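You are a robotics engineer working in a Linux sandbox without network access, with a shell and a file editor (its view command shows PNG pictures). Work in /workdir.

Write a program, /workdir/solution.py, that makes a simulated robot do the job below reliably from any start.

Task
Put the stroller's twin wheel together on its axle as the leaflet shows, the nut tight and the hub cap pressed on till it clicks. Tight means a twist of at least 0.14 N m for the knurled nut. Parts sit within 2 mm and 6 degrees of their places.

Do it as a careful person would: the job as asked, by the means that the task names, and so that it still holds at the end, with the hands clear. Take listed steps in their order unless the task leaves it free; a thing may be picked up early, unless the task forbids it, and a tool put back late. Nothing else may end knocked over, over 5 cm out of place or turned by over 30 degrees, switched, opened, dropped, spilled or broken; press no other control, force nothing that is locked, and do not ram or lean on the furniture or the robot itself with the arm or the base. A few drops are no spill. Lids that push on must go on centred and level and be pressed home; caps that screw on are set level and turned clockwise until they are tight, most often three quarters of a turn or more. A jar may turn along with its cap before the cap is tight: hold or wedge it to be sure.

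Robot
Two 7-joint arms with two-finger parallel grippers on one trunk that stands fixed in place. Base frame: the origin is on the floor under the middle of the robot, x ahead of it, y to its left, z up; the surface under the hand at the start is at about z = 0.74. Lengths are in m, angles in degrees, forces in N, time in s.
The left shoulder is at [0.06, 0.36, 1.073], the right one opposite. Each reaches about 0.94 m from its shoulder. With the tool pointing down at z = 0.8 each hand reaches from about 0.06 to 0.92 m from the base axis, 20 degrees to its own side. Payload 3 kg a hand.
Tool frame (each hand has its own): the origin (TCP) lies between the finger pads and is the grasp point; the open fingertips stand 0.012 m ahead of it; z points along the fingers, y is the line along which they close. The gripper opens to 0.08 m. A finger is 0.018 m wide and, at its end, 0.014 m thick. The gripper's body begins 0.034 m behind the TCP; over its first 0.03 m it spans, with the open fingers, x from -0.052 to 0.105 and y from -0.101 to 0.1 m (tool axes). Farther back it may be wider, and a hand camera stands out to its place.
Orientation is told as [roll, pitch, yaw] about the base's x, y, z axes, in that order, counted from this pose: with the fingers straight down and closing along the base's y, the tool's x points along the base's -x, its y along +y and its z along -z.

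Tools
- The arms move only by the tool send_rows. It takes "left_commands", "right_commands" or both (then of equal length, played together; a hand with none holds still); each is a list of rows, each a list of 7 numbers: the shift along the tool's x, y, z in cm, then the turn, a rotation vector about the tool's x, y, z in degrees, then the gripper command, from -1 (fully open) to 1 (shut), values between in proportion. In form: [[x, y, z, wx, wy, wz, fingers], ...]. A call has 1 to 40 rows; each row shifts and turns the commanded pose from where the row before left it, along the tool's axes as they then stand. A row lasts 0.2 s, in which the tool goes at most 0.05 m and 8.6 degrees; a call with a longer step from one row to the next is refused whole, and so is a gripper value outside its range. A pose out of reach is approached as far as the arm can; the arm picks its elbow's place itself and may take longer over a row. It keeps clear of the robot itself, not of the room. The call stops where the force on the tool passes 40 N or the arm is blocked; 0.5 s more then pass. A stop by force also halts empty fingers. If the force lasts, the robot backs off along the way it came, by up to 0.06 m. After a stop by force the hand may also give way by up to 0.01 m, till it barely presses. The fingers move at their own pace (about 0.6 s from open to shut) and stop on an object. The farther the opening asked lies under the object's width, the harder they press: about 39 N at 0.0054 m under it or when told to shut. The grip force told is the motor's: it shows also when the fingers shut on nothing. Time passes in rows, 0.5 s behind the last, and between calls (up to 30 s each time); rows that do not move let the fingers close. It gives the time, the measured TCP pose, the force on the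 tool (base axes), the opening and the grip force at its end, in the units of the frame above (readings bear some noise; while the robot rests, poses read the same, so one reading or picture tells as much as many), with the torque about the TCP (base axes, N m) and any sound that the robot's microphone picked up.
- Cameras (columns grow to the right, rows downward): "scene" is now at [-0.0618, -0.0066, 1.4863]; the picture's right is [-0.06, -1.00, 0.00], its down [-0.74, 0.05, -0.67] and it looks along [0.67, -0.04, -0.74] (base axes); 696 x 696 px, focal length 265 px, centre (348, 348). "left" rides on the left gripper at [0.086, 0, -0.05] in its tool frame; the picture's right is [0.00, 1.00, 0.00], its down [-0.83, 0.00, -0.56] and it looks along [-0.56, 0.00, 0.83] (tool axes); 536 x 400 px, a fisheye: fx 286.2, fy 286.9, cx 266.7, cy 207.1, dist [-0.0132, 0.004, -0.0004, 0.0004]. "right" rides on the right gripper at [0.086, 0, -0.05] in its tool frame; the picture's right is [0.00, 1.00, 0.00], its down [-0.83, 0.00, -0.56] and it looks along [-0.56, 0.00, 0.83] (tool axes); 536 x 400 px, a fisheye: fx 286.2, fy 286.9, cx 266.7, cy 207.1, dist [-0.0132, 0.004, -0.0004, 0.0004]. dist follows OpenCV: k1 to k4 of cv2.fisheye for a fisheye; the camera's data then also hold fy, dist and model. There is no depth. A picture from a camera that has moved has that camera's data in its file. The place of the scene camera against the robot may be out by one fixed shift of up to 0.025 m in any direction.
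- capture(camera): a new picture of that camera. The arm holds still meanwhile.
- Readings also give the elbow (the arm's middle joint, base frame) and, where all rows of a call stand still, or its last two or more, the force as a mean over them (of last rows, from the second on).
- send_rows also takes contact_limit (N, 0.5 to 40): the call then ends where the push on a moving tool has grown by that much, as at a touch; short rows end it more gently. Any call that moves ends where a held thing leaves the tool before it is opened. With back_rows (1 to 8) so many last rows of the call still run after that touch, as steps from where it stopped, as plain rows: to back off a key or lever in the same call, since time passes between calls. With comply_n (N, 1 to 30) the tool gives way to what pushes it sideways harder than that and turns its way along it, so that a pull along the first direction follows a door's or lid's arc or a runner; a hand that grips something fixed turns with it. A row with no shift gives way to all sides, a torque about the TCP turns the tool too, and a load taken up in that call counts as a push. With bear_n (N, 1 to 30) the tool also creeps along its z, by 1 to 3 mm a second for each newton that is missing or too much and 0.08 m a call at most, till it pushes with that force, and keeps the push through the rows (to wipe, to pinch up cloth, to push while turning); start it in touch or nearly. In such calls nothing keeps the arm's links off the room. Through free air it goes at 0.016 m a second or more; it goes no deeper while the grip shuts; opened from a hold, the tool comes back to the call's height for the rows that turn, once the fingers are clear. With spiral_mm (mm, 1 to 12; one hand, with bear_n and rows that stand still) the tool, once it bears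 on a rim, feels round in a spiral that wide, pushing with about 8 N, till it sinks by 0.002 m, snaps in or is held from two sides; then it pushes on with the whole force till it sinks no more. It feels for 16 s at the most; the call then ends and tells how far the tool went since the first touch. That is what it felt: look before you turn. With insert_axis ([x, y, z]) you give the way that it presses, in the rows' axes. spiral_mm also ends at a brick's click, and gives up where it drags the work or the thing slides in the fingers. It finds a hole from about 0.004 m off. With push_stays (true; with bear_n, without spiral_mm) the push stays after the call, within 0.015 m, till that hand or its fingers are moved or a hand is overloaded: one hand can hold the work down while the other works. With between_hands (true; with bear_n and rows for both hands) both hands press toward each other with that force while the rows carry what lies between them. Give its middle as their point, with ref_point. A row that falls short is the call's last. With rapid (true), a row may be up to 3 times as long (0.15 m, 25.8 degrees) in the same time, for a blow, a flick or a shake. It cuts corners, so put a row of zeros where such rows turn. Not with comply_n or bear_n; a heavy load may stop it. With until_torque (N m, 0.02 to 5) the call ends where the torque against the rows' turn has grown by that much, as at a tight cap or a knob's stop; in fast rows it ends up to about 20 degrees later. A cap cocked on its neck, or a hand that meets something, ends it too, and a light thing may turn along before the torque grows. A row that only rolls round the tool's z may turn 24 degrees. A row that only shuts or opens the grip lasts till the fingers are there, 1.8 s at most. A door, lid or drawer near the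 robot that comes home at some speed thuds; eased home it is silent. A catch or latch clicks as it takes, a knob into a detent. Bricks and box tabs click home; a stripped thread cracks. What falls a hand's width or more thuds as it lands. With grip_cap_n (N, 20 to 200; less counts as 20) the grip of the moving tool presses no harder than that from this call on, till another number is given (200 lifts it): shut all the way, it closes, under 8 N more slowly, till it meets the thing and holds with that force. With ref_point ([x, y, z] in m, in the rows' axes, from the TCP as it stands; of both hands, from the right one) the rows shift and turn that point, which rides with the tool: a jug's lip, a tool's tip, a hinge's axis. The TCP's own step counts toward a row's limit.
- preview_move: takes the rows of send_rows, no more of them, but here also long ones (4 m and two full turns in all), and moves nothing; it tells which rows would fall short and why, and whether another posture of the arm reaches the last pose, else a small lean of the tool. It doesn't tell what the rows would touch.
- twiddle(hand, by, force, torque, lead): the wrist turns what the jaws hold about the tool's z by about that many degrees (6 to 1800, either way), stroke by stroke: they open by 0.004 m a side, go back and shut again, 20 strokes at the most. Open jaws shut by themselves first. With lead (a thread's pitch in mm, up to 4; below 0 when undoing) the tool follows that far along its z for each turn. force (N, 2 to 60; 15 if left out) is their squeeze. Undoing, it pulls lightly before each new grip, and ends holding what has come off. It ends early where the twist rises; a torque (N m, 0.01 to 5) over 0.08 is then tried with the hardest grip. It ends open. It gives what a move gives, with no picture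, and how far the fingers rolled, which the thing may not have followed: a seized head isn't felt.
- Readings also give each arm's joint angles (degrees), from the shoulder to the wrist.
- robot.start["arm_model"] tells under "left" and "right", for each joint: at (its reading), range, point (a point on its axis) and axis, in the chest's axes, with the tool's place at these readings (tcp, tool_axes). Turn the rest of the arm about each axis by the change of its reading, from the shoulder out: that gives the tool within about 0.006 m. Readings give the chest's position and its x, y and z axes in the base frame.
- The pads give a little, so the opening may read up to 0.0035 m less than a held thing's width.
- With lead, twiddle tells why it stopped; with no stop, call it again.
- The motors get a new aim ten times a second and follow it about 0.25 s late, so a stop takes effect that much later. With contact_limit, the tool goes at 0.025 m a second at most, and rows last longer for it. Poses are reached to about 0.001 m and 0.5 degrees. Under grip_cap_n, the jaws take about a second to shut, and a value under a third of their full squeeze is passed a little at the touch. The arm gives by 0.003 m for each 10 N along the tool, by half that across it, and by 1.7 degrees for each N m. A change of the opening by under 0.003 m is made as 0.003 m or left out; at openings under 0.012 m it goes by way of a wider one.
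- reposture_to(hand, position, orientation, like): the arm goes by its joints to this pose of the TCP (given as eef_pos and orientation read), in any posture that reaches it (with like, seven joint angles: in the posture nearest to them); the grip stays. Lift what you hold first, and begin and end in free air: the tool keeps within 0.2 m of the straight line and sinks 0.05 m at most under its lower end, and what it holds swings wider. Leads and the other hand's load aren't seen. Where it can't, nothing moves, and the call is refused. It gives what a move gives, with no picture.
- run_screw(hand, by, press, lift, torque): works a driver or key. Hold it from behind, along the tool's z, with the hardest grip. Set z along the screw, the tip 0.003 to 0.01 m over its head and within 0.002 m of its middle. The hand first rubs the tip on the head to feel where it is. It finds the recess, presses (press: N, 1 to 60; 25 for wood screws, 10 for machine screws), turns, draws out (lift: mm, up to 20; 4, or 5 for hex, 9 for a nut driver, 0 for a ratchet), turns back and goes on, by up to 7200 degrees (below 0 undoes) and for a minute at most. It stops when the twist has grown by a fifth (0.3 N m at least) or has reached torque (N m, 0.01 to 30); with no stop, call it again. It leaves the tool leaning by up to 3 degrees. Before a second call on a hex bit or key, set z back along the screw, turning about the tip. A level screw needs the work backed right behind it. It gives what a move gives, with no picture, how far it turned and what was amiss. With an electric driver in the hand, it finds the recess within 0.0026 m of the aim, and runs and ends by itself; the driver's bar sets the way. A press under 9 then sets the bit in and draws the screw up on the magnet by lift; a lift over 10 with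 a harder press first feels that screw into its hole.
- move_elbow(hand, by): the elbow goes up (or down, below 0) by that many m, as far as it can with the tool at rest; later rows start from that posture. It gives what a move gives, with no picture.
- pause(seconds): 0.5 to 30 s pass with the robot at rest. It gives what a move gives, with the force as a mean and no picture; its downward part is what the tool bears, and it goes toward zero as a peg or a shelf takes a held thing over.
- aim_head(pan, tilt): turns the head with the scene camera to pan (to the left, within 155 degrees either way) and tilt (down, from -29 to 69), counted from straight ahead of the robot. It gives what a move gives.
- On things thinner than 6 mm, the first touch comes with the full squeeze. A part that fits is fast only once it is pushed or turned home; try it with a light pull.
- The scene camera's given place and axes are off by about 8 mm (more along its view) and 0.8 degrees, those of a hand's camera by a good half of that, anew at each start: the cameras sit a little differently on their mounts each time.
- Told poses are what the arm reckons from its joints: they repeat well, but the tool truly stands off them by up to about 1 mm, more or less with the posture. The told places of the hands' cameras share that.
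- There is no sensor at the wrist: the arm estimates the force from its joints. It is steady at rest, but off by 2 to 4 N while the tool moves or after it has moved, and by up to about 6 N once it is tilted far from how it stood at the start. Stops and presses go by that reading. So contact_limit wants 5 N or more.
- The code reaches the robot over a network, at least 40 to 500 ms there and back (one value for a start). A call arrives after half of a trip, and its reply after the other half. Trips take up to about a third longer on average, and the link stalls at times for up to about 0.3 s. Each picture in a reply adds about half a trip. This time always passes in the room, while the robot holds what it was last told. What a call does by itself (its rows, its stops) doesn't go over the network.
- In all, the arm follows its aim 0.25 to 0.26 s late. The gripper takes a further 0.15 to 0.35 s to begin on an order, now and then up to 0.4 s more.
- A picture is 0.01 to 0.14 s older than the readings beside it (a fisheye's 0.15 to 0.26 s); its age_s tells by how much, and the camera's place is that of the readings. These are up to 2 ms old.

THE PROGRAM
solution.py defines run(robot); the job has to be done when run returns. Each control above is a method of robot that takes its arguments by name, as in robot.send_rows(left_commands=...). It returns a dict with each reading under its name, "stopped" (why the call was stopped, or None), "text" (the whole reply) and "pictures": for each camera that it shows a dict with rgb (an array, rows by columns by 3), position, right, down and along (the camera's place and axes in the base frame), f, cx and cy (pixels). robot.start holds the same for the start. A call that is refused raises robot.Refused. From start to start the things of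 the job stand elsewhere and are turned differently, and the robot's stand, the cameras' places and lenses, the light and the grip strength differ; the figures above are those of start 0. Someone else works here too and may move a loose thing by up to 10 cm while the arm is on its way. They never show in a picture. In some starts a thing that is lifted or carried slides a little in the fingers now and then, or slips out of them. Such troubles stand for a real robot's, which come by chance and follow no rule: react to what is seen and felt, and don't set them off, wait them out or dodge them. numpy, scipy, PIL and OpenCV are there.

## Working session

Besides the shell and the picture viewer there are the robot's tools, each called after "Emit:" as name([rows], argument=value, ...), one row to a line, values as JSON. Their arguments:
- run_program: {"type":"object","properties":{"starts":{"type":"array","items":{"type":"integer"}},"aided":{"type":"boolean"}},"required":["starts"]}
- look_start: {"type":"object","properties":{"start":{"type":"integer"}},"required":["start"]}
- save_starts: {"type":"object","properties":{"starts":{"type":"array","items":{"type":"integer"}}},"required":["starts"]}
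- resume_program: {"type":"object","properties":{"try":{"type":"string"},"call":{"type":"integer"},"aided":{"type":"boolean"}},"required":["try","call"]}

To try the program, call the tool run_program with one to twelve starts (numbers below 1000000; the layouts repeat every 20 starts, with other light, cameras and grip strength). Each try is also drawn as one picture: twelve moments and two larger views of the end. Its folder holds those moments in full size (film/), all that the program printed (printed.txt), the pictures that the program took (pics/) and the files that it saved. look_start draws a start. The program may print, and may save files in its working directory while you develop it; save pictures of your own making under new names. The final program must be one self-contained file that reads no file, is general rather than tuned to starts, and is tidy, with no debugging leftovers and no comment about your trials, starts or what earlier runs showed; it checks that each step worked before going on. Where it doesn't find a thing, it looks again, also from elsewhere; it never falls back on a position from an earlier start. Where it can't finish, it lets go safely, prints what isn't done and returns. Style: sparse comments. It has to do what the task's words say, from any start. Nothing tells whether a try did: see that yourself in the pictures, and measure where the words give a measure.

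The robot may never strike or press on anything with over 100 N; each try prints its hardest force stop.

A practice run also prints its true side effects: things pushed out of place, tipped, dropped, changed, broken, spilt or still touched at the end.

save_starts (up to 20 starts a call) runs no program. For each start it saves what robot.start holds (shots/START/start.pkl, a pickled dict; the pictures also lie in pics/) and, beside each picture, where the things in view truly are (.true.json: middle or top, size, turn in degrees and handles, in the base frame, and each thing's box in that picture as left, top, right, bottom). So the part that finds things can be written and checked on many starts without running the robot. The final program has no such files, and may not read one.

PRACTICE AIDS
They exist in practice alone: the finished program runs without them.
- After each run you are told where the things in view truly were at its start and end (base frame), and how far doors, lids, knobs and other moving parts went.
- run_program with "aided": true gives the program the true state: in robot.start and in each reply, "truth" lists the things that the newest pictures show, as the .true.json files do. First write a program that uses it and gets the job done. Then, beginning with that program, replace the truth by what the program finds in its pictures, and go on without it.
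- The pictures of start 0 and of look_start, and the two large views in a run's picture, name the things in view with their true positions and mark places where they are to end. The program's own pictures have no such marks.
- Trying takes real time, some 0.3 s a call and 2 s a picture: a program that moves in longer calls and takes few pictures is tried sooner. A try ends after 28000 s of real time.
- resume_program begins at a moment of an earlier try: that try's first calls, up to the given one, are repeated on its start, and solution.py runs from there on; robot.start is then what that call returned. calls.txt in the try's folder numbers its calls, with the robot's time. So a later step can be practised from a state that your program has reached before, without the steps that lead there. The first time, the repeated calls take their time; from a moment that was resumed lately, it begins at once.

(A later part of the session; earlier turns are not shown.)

Emit:
run_program(starts=[800,801,803,805,806,808,809,811,813,814,817,819])

```text
start 800: the program ran to its end; ended at 1239 s after 853 calls; force stops 0; side effects: none; picture: runs/047_start800/film.png
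truly, at the start (base frame, m): axle wheel middle [0.618, -0.015, 0.807], turned -90.0 degrees; brake ring middle [0.481, 0.009, 0.744], turned 44.0 degrees; nylon washer middle [0.573, 0.21, 0.759], turned -90.0 degrees; ball bearing middle [0.643, 0.245, 0.761], turned -90.0 degrees; spacer sleeve middle [0.775, 0.257, 0.761], turned -20.0 degrees; ball bearing middle [0.643, 0.305, 0.761], turned -90.0 degrees; nylon washer middle [0.573, 0.265, 0.759], turned -90.0 degrees; loose wheel middle [0.693, -0.215, 0.763], turned -70.0 degrees; nylon washer middle [0.573, 0.32, 0.759], turned -90.0 degrees; leg bracket middle [0.763, 0.017, 0.766], turned -104.0 degrees; knurled nut middle [0.558, 0.091, 0.756], turned 163.0 degrees; hub cap middle [0.561, -0.407, 0.765], turned -38.0 degrees; blue work board middle [0.658, -0.015, 0.749], turned -90.0 degrees; orange toddler top middle [0.929, 0.368, 0.764], its own corners (two of the hem, then the upper outer ends) [[0.942, 0.465, 0.745], [1.017, 0.282, 0.743], [0.953, 0.325, 0.748], [0.874, 0.363, 0.743]], the middle of its top edge [0.995, 0.392, 0.741], 20% lying open
truly, at the end (base frame, m): axle wheel middle [0.62, -0.015, 0.807], turned -89.0 degrees; brake ring middle [0.62, -0.015, 0.78], turned -42.0 degrees; loose wheel middle [0.62, -0.015, 0.838], turned -49.0 degrees; leg bracket middle [0.62, -0.014, 0.805], turned -102.0 degrees; knurled nut middle [0.62, -0.015, 0.862], turned -70.0 degrees; hub cap middle [0.62, -0.015, 0.859], turned 13.0 degrees
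truly, parts that move: shoe proofer bottle trigger turns from 0 (shut) to 20 (open) degrees: -0 at the start, -0 to -0 on the way, -0 at the end
The twin wheel is assembled, with the nut tight and the cap clicked on.

start 801: the program ran to its end; ended at 1308 s after 813 calls; force stops 0; side effects: none; picture: runs/047_start801/film.png
truly, at the start (base frame, m): axle wheel middle [0.606, -0.086, 0.807], turned -99.0 degrees; brake ring middle [0.693, 0.039, 0.754], turned 87.0 degrees; nylon washer middle [0.623, 0.16, 0.759], turned -90.0 degrees; ball bearing middle [0.693, 0.195, 0.761], turned -90.0 degrees; spacer sleeve middle [0.802, 0.23, 0.761], turned -105.0 degrees; ball bearing middle [0.693, 0.255, 0.761], turned -90.0 degrees; nylon washer middle [0.623, 0.215, 0.759], turned -90.0 degrees; loose wheel middle [0.781, -0.239, 0.763], turned 85.0 degrees; nylon washer middle [0.623, 0.27, 0.759], turned -90.0 degrees; leg bracket middle [0.796, 0.035, 0.766], turned -68.0 degrees; knurled nut middle [0.612, 0.027, 0.756], turned 64.0 degrees; hub cap middle [0.547, -0.372, 0.762], turned 131.0 degrees; blue work board middle [0.708, -0.065, 0.749], turned -90.0 degrees
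truly, at the end (base frame, m): axle wheel middle [0.61, -0.088, 0.807], turned -105.0 degrees; brake ring middle [0.61, -0.088, 0.78], turned 56.0 degrees; loose wheel middle [0.61, -0.088, 0.838], turned 122.0 degrees; leg bracket middle [0.61, -0.086, 0.805], turned -115.0 degrees; knurled nut middle [0.61, -0.088, 0.862], turned -166.0 degrees; hub cap middle [0.61, -0.088, 0.859], turned -134.0 degrees; blue work board middle [0.709, -0.066, 0.749], turned -90.0 degrees
The twin wheel is assembled, with the nut tight and the cap clicked on.

start 803: the program ran to its end; ended at 8730 s after 3669 calls; force stops 1, the hardest at 40 N; side effects: none; picture: runs/047_start803/film.png
truly, at the start (base frame, m): axle wheel middle [0.668, 0.035, 0.807], turned -90.0 degrees; brake ring middle [0.585, 0.17, 0.754], turned -171.0 degrees; nylon washer middle [0.623, 0.26, 0.759], turned -90.0 degrees; ball bearing middle [0.693, 0.295, 0.761], turned -90.0 degrees; spacer sleeve middle [0.874, 0.258, 0.746], turned -91.0 degrees; ball bearing middle [0.693, 0.355, 0.761], turned -90.0 degrees; nylon washer middle [0.623, 0.315, 0.759], turned -90.0 degrees; loose wheel middle [0.767, -0.177, 0.763], turned -122.0 degrees; nylon washer middle [0.623, 0.37, 0.759], turned -90.0 degrees; leg bracket middle [0.821, 0.135, 0.766], turned 108.0 degrees; knurled nut middle [0.552, -0.035, 0.753], turned 58.0 degrees; hub cap middle [0.706, -0.323, 0.765], turned 47.0 degrees; blue work board middle [0.708, 0.035, 0.749], turned -90.0 degrees
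truly, at the end (base frame, m): axle wheel middle [0.703, 0.04, 0.807], turned -105.0 degrees; brake ring middle [0.703, 0.04, 0.78], turned 135.0 degrees; loose wheel middle [0.703, 0.04, 0.838], turned 158.0 degrees; leg bracket middle [0.705, 0.039, 0.805], turned 173.0 degrees; knurled nut middle [0.703, 0.039, 0.86], turned 59.0 degrees; hub cap middle [0.727, -0.328, 0.765], turned 47.0 degrees
Not finished: the knurled nut could not be put in its place. Still to go on: knurled nut, hub cap.

start 805: the program ran to its end; ended at 602 s after 447 calls; force stops 0; side effects: none; picture: runs/047_start805/film.png
truly, at the start (base frame, m): axle wheel middle [0.604, -0.003, 0.807], turned 89.0 degrees; brake ring middle [0.434, 0.047, 0.744], turned -163.0 degrees; nylon washer middle [0.573, 0.21, 0.759], turned -90.0 degrees; ball bearing middle [0.643, 0.245, 0.761], turned -90.0 degrees; spacer sleeve middle [0.598, 0.166, 0.761], turned -71.0 degrees; ball bearing middle [0.643, 0.305, 0.761], turned -90.0 degrees; nylon washer middle [0.573, 0.265, 0.759], turned -90.0 degrees; loose wheel middle [0.667, -0.205, 0.763], turned 30.0 degrees; nylon washer middle [0.573, 0.32, 0.759], turned -90.0 degrees; leg bracket middle [0.766, 0.194, 0.766], turned 86.0 degrees; knurled nut middle [0.514, -0.13, 0.756], turned 51.0 degrees; hub cap middle [0.489, -0.317, 0.76], turned -166.0 degrees; blue work board middle [0.658, -0.015, 0.749], turned -90.0 degrees
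truly, at the end (base frame, m): axle wheel middle [0.604, -0.003, 0.807], turned 89.0 degrees; brake ring middle [0.604, -0.003, 0.78], turned -172.0 degrees; nylon washer middle [0.604, -0.002, 0.785], turned -122.0 degrees; ball bearing middle [0.604, -0.003, 0.79], turned -64.0 degrees; spacer sleeve middle [0.604, -0.003, 0.805], turned -105.0 degrees; ball bearing middle [0.643, 0.305, 0.761], turned -90.0 degrees; loose wheel middle [0.667, -0.205, 0.763], turned 30.0 degrees; leg bracket middle [0.836, 0.187, 0.756], turned 89.0 degrees; knurled nut middle [0.553, -0.195, 0.756], turned 47.0 degrees; hub cap middle [0.488, -0.317, 0.76], turned -166.0 degrees
Not finished: the leg bracket could not be put in its place. Still to go on: leg bracket, bearing, washer, loose wheel, washer, knurled nut, hub cap.

start 806: the program ran to its end; ended at 1309 s after 873 calls; force stops 0; side effects: none; picture: runs/047_start806/film.png
truly, at the start (base frame, m): axle wheel middle [0.482, -0.117, 0.804], turned -137.0 degrees; brake ring middle [0.405, 0.034, 0.744], turned 23.0 degrees; nylon washer middle [0.573, 0.16, 0.759], turned -90.0 degrees; ball bearing middle [0.643, 0.195, 0.761], turned -90.0 degrees; spacer sleeve middle [0.633, 0.151, 0.761], turned 81.0 degrees; ball bearing middle [0.643, 0.255, 0.761], turned -90.0 degrees; nylon washer middle [0.573, 0.215, 0.759], turned -90.0 degrees; loose wheel middle [0.693, -0.265, 0.763], turned -70.0 degrees; nylon washer middle [0.573, 0.27, 0.759], turned -90.0 degrees; leg bracket middle [0.71, 0.063, 0.766], turned -14.0 degrees; knurled nut middle [0.509, 0.018, 0.756], turned 118.0 degrees; hub cap middle [0.574, -0.418, 0.765], turned 104.0 degrees; blue work board middle [0.658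, -0.065, 0.749], turned -90.0 degrees; twin wheel leaflet middle [0.936, -0.037, 0.873], turned -92.0 degrees
truly, at the end (base frame, m): axle wheel middle [0.652, -0.069, 0.807], turned -145.0 degrees; brake ring middle [0.652, -0.069, 0.78], turned 5.0 degrees; loose wheel middle [0.651, -0.068, 0.838], turned -55.0 degrees; leg bracket middle [0.651, -0.067, 0.805], turned -93.0 degrees; knurled nut middle [0.652, -0.069, 0.862], turned -117.0 degrees; hub cap middle [0.651, -0.068, 0.859], turned 155.0 degrees; blue work board middle [0.659, -0.065, 0.749], turned -90.0 degrees
The twin wheel is assembled, with the nut tight and the cap clicked on.

start 808: the program ran to its end; ended at 1282 s after 884 calls; force stops 0; side effects: none; picture: runs/047_start808/film.png
truly, at the start (base frame, m): axle wheel middle [0.576, 0.07, 0.804], turned 138.0 degrees; brake ring middle [0.546, -0.104, 0.744], turned 91.0 degrees; nylon washer middle [0.673, 0.21, 0.759], turned -90.0 degrees; ball bearing middle [0.743, 0.245, 0.761], turned -90.0 degrees; spacer sleeve middle [0.721, 0.191, 0.761], turned -102.0 degrees; ball bearing middle [0.743, 0.305, 0.761], turned -90.0 degrees; nylon washer middle [0.673, 0.265, 0.759], turned -90.0 degrees; loose wheel middle [0.807, -0.179, 0.763], turned 89.0 degrees; nylon washer middle [0.673, 0.32, 0.759], turned -90.0 degrees; leg bracket middle [0.854, 0.155, 0.766], turned 85.0 degrees; knurled nut middle [0.697, -0.113, 0.756], turned 59.0 degrees; hub cap middle [0.619, -0.378, 0.765], turned 66.0 degrees; blue work board middle [0.758, -0.015, 0.749], turned -90.0 degrees; twin wheel leaflet middle [1.027, -0.112, 0.873], turned -89.0 degrees
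truly, at the end (base frame, m): axle wheel middle [0.524, 0.083, 0.797], turned 124.0 degrees; brake ring middle [0.524, 0.083, 0.77], turned 101.0 degrees; loose wheel middle [0.524, 0.083, 0.828], turned 111.0 degrees; nylon washer middle [0.524, 0.083, 0.843], turned -172.0 degrees; leg bracket middle [0.525, 0.084, 0.795], turned -156.0 degrees; knurled nut middle [0.524, 0.083, 0.852], turned -168.0 degrees; hub cap middle [0.524, 0.083, 0.849], turned 119.0 degrees
The twin wheel is assembled, with the nut tight and the cap clicked on.

start 809: the program ran to its end; ended at 1207 s after 814 calls; force stops 0; side effects: none; picture: runs/047_start809/film.png
truly, at the start (base frame, m): axle wheel middle [0.618, -0.065, 0.807], turned -90.0 degrees; brake ring middle [0.369, -0.016, 0.744], turned 60.0 degrees; nylon washer middle [0.573, 0.16, 0.759], turned -90.0 degrees; ball bearing middle [0.643, 0.195, 0.761], turned -90.0 degrees; spacer sleeve middle [0.608, 0.204, 0.761], turned 9.0 degrees; ball bearing middle [0.643, 0.255, 0.761], turned -90.0 degrees; nylon washer middle [0.573, 0.215, 0.759], turned -90.0 degrees; loose wheel middle [0.721, -0.282, 0.763], turned 126.0 degrees; nylon washer middle [0.573, 0.27, 0.759], turned -90.0 degrees; leg bracket middle [0.772, -0.046, 0.766], turned 114.0 degrees; knurled nut middle [0.518, -0.035, 0.756], turned -86.0 degrees; hub cap middle [0.551, -0.416, 0.765], turned -164.0 degrees; blue work board middle [0.658, -0.065, 0.749], turned -90.0 degrees
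truly, at the end (base frame, m): axle wheel middle [0.62, -0.065, 0.807], turned -94.0 degrees; brake ring middle [0.62, -0.065, 0.78], turned 60.0 degrees; loose wheel middle [0.62, -0.066, 0.838], turned 167.0 degrees; leg bracket middle [0.62, -0.064, 0.805], turned -127.0 degrees; knurled nut middle [0.62, -0.065, 0.862], turned 33.0 degrees; hub cap middle [0.62, -0.066, 0.859], turned -111.0 degrees; blue work board middle [0.658, -0.066, 0.749], turned -90.0 degrees
The twin wheel is assembled, with the nut tight and the cap clicked on.

start 811: the program ran to its end; ended at 1398 s after 880 calls; force stops 0; side effects: none; picture: runs/047_start811/film.png
truly, at the start (base frame, m): axle wheel middle [0.668, -0.065, 0.807], turned -90.0 degrees; brake ring middle [0.574, 0.067, 0.754], turned 75.0 degrees; nylon washer middle [0.623, 0.16, 0.759], turned -90.0 degrees; ball bearing middle [0.693, 0.195, 0.761], turned -90.0 degrees; spacer sleeve middle [0.835, 0.196, 0.761], turned -113.0 degrees; ball bearing middle [0.693, 0.255, 0.761], turned -90.0 degrees; nylon washer middle [0.623, 0.215, 0.759], turned -90.0 degrees; loose wheel middle [0.77, -0.257, 0.763], turned -116.0 degrees; nylon washer middle [0.623, 0.27, 0.759], turned -90.0 degrees; leg bracket middle [0.81, 0.02, 0.766], turned 80.0 degrees; knurled nut middle [0.513, -0.081, 0.746], turned 68.0 degrees; hub cap middle [0.592, -0.379, 0.765], turned 150.0 degrees; blue work board middle [0.708, -0.065, 0.749], turned -90.0 degrees; twin wheel leaflet middle [0.992, -0.083, 0.873], turned -91.0 degrees
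truly, at the end (base frame, m): axle wheel middle [0.668, -0.066, 0.807], turned -87.0 degrees; brake ring middle [0.668, -0.066, 0.78], turned 57.0 degrees; loose wheel middle [0.669, -0.066, 0.838], turned -72.0 degrees; nylon washer middle [0.669, -0.066, 0.853], turned -125.0 degrees; leg bracket middle [0.668, -0.065, 0.805], turned -48.0 degrees; knurled nut middle [0.668, -0.066, 0.862], turned -114.0 degrees; hub cap middle [0.669, -0.066, 0.859], turned -159.0 degrees; blue work board middle [0.709, -0.065, 0.749], turned -90.0 degrees
The twin wheel is assembled, with the nut tight and the cap clicked on.

start 813: the program ran to its end; ended at 1289 s after 830 calls; force stops 1, the hardest at 40 N; side effects: none; picture: runs/047_start813/film.png
truly, at the start (base frame, m): axle wheel middle [0.586, 0.014, 0.807], turned -178.0 degrees; brake ring middle [0.498, 0.14, 0.751], turned 135.0 degrees; nylon washer middle [0.573, 0.21, 0.759], turned -90.0 degrees; ball bearing middle [0.643, 0.245, 0.761], turned -90.0 degrees; spacer sleeve middle [0.79, 0.214, 0.761], turned 110.0 degrees; ball bearing middle [0.643, 0.305, 0.761], turned -90.0 degrees; nylon washer middle [0.573, 0.265, 0.759], turned -90.0 degrees; loose wheel middle [0.724, -0.177, 0.763], turned 77.0 degrees; nylon washer middle [0.573, 0.32, 0.759], turned -90.0 degrees; leg bracket middle [0.764, 0.043, 0.766], turned -118.0 degrees; knurled nut middle [0.536, -0.095, 0.756], turned 165.0 degrees; hub cap middle [0.602, -0.348, 0.765], turned 94.0 degrees; blue work board middle [0.658, -0.015, 0.749], turned -90.0 degrees
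truly, at the end (base frame, m): axle wheel middle [0.59, 0.026, 0.807], turned 164.0 degrees; brake ring middle [0.59, 0.027, 0.78], turned -7.0 degrees; loose wheel middle [0.59, 0.027, 0.838], turned 90.0 degrees; nylon washer middle [0.59, 0.027, 0.853], turned -150.0 degrees; leg bracket middle [0.591, 0.028, 0.805], turned -108.0 degrees; knurled nut middle [0.59, 0.026, 0.862], turned -53.0 degrees; hub cap middle [0.59, 0.027, 0.859], turned 135.0 degrees
The twin wheel is assembled, with the nut tight and the cap clicked on.

start 814: the program ran to its end; ended at 1425 s after 975 calls; force stops 0; side effects: none; picture: runs/047_start814/film.png
truly, at the start (base frame, m): axle wheel middle [0.668, -0.069, 0.807], turned -89.0 degrees; brake ring middle [0.543, 0.052, 0.751], turned -71.0 degrees; nylon washer middle [0.62, 0.156, 0.759], turned -89.0 degrees; ball bearing middle [0.689, 0.192, 0.761], turned -89.0 degrees; spacer sleeve middle [0.775, 0.277, 0.761], turned 136.0 degrees; ball bearing middle [0.689, 0.252, 0.761], turned -89.0 degrees; nylon washer middle [0.619, 0.211, 0.759], turned -89.0 degrees; loose wheel middle [0.804, -0.271, 0.763], turned 91.0 degrees; nylon washer middle [0.618, 0.266, 0.759], turned -89.0 degrees; leg bracket middle [0.81, 0.033, 0.766], turned -76.0 degrees; knurled nut middle [0.551, -0.094, 0.752], turned -87.0 degrees; hub cap middle [0.677, -0.448, 0.765], turned -109.0 degrees; blue work board middle [0.708, -0.068, 0.749], turned -89.0 degrees; twin wheel leaflet middle [0.995, -0.09, 0.873], turned -91.0 degrees
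truly, at the end (base frame, m): axle wheel middle [0.667, -0.066, 0.807], turned -95.0 degrees; brake ring middle [0.667, -0.066, 0.78], turned 169.0 degrees; loose wheel middle [0.667, -0.066, 0.838], turned 67.0 degrees; nylon washer middle [0.667, -0.066, 0.853], turned -127.0 degrees; leg bracket middle [0.668, -0.065, 0.805], turned -118.0 degrees; knurled nut middle [0.667, -0.066, 0.862], turned 77.0 degrees; hub cap middle [0.667, -0.066, 0.859], turned -58.0 degrees; blue work board middle [0.709, -0.068, 0.749], turned -89.0 degrees
The twin wheel is assembled, with the nut tight and the cap clicked on.

start 817: the program ran to its end; ended at 1350 s after 775 calls; force stops 0; side effects: none; picture: runs/047_start817/film.png
truly, at the start (base frame, m): axle wheel middle [0.668, -0.065, 0.807], turned -90.0 degrees; brake ring middle [0.667, 0.092, 0.754], turned -18.0 degrees; nylon washer middle [0.623, 0.16, 0.759], turned -90.0 degrees; ball bearing middle [0.693, 0.195, 0.761], turned -90.0 degrees; spacer sleeve middle [0.833, 0.168, 0.761], turned -16.0 degrees; ball bearing middle [0.693, 0.255, 0.761], turned -90.0 degrees; nylon washer middle [0.623, 0.215, 0.759], turned -90.0 degrees; loose wheel middle [0.743, -0.265, 0.763], turned -70.0 degrees; nylon washer middle [0.623, 0.27, 0.759], turned -90.0 degrees; leg bracket middle [0.778, 0.081, 0.766], turned -82.0 degrees; knurled nut middle [0.504, -0.061, 0.746], turned 58.0 degrees; hub cap middle [0.587, -0.35, 0.765], turned -144.0 degrees; blue work board middle [0.708, -0.065, 0.749], turned -90.0 degrees
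truly, at the end (base frame, m): axle wheel middle [0.669, -0.064, 0.807], turned -88.0 degrees; brake ring middle [0.669, -0.064, 0.78], turned -37.0 degrees; loose wheel middle [0.668, -0.064, 0.838], turned -45.0 degrees; nylon washer middle [0.668, -0.064, 0.853], turned -109.0 degrees; leg bracket middle [0.669, -0.062, 0.805], turned -98.0 degrees; knurled nut middle [0.669, -0.064, 0.862], turned -100.0 degrees; hub cap middle [0.668, -0.064, 0.859], turned -103.0 degrees; blue work board middle [0.709, -0.064, 0.749], turned -90.0 degrees
The twin wheel is assembled, with the nut tight and the cap clicked on.

start 819: the program ran to its end; ended at 1620 s after 868 calls; force stops 0; side effects: none; picture: runs/047_start819/film.png
truly, at the start (base frame, m): axle wheel middle [0.619, -0.069, 0.807], turned -89.0 degrees; brake ring middle [0.532, 0.052, 0.754], turned -88.0 degrees; nylon washer middle [0.572, 0.155, 0.759], turned -89.0 degrees; ball bearing middle [0.642, 0.191, 0.761], turned -89.0 degrees; spacer sleeve middle [0.574, 0.108, 0.761], turned 127.0 degrees; ball bearing middle [0.641, 0.251, 0.761], turned -89.0 degrees; nylon washer middle [0.571, 0.21, 0.759], turned -89.0 degrees; loose wheel middle [0.724, -0.265, 0.763], turned -162.0 degrees; nylon washer middle [0.571, 0.265, 0.759], turned -89.0 degrees; leg bracket middle [0.769, 0.06, 0.766], turned -110.0 degrees; knurled nut middle [0.502, -0.16, 0.752], turned 93.0 degrees; hub cap middle [0.498, -0.373, 0.761], turned -88.0 degrees; blue work board middle [0.659, -0.069, 0.749], turned -89.0 degrees; twin wheel leaflet middle [0.938, -0.065, 0.873], turned -90.0 degrees
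truly, at the end (base frame, m): axle wheel middle [0.619, -0.069, 0.807], turned -80.0 degrees; brake ring middle [0.619, -0.069, 0.78], turned -91.0 degrees; loose wheel middle [0.619, -0.069, 0.838], turned -111.0 degrees; nylon washer middle [0.619, -0.069, 0.853], turned -115.0 degrees; leg bracket middle [0.619, -0.067, 0.805], turned -98.0 degrees; knurled nut middle [0.619, -0.069, 0.862], turned -103.0 degrees; hub cap middle [0.619, -0.069, 0.859], turned 5.0 degrees; blue work board middle [0.66, -0.068, 0.749], turned -90.0 degrees
The twin wheel is assembled, with the nut tight and the cap clicked on.
```

```bash
cd /workdir; ls; ls runs | tail -15; ls runs/047_start803 runs/047_start805; cat runs/047_start803/printed.txt; cat runs/047_start805/printed.txt; wc -l src/*.py solution.py
```

```text
dev
pics
runs
shots
solution.py
src
src_040
src_old
start0
046_start771
046_start784
046_start792
047_start800
047_start801
047_start803
047_start805
047_start806
047_start808
047_start809
047_start811
047_start813
047_start814
047_start817
047_start819
runs/047_start803:
calls.txt
film
film.png
pics
printed.txt
solution.py

runs/047_start805:
calls.txt
film
film.png
pics
printed.txt
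solution.py
Not finished: the knurled nut could not be put in its place. Still to go on: knurled nut, hub cap.
Not finished: the leg bracket could not be put in its place. Still to go on: leg bracket, bearing, washer, loose wheel, washer, knurled nut, hub cap.
   401 src/10_vision.py
   346 src/20_find.py
   197 src/30_bench.py
   227 src/40_arm.py
   145 src/50_plan.py
   605 src/60_job.py
  1895 solution.py
  3816 total
```

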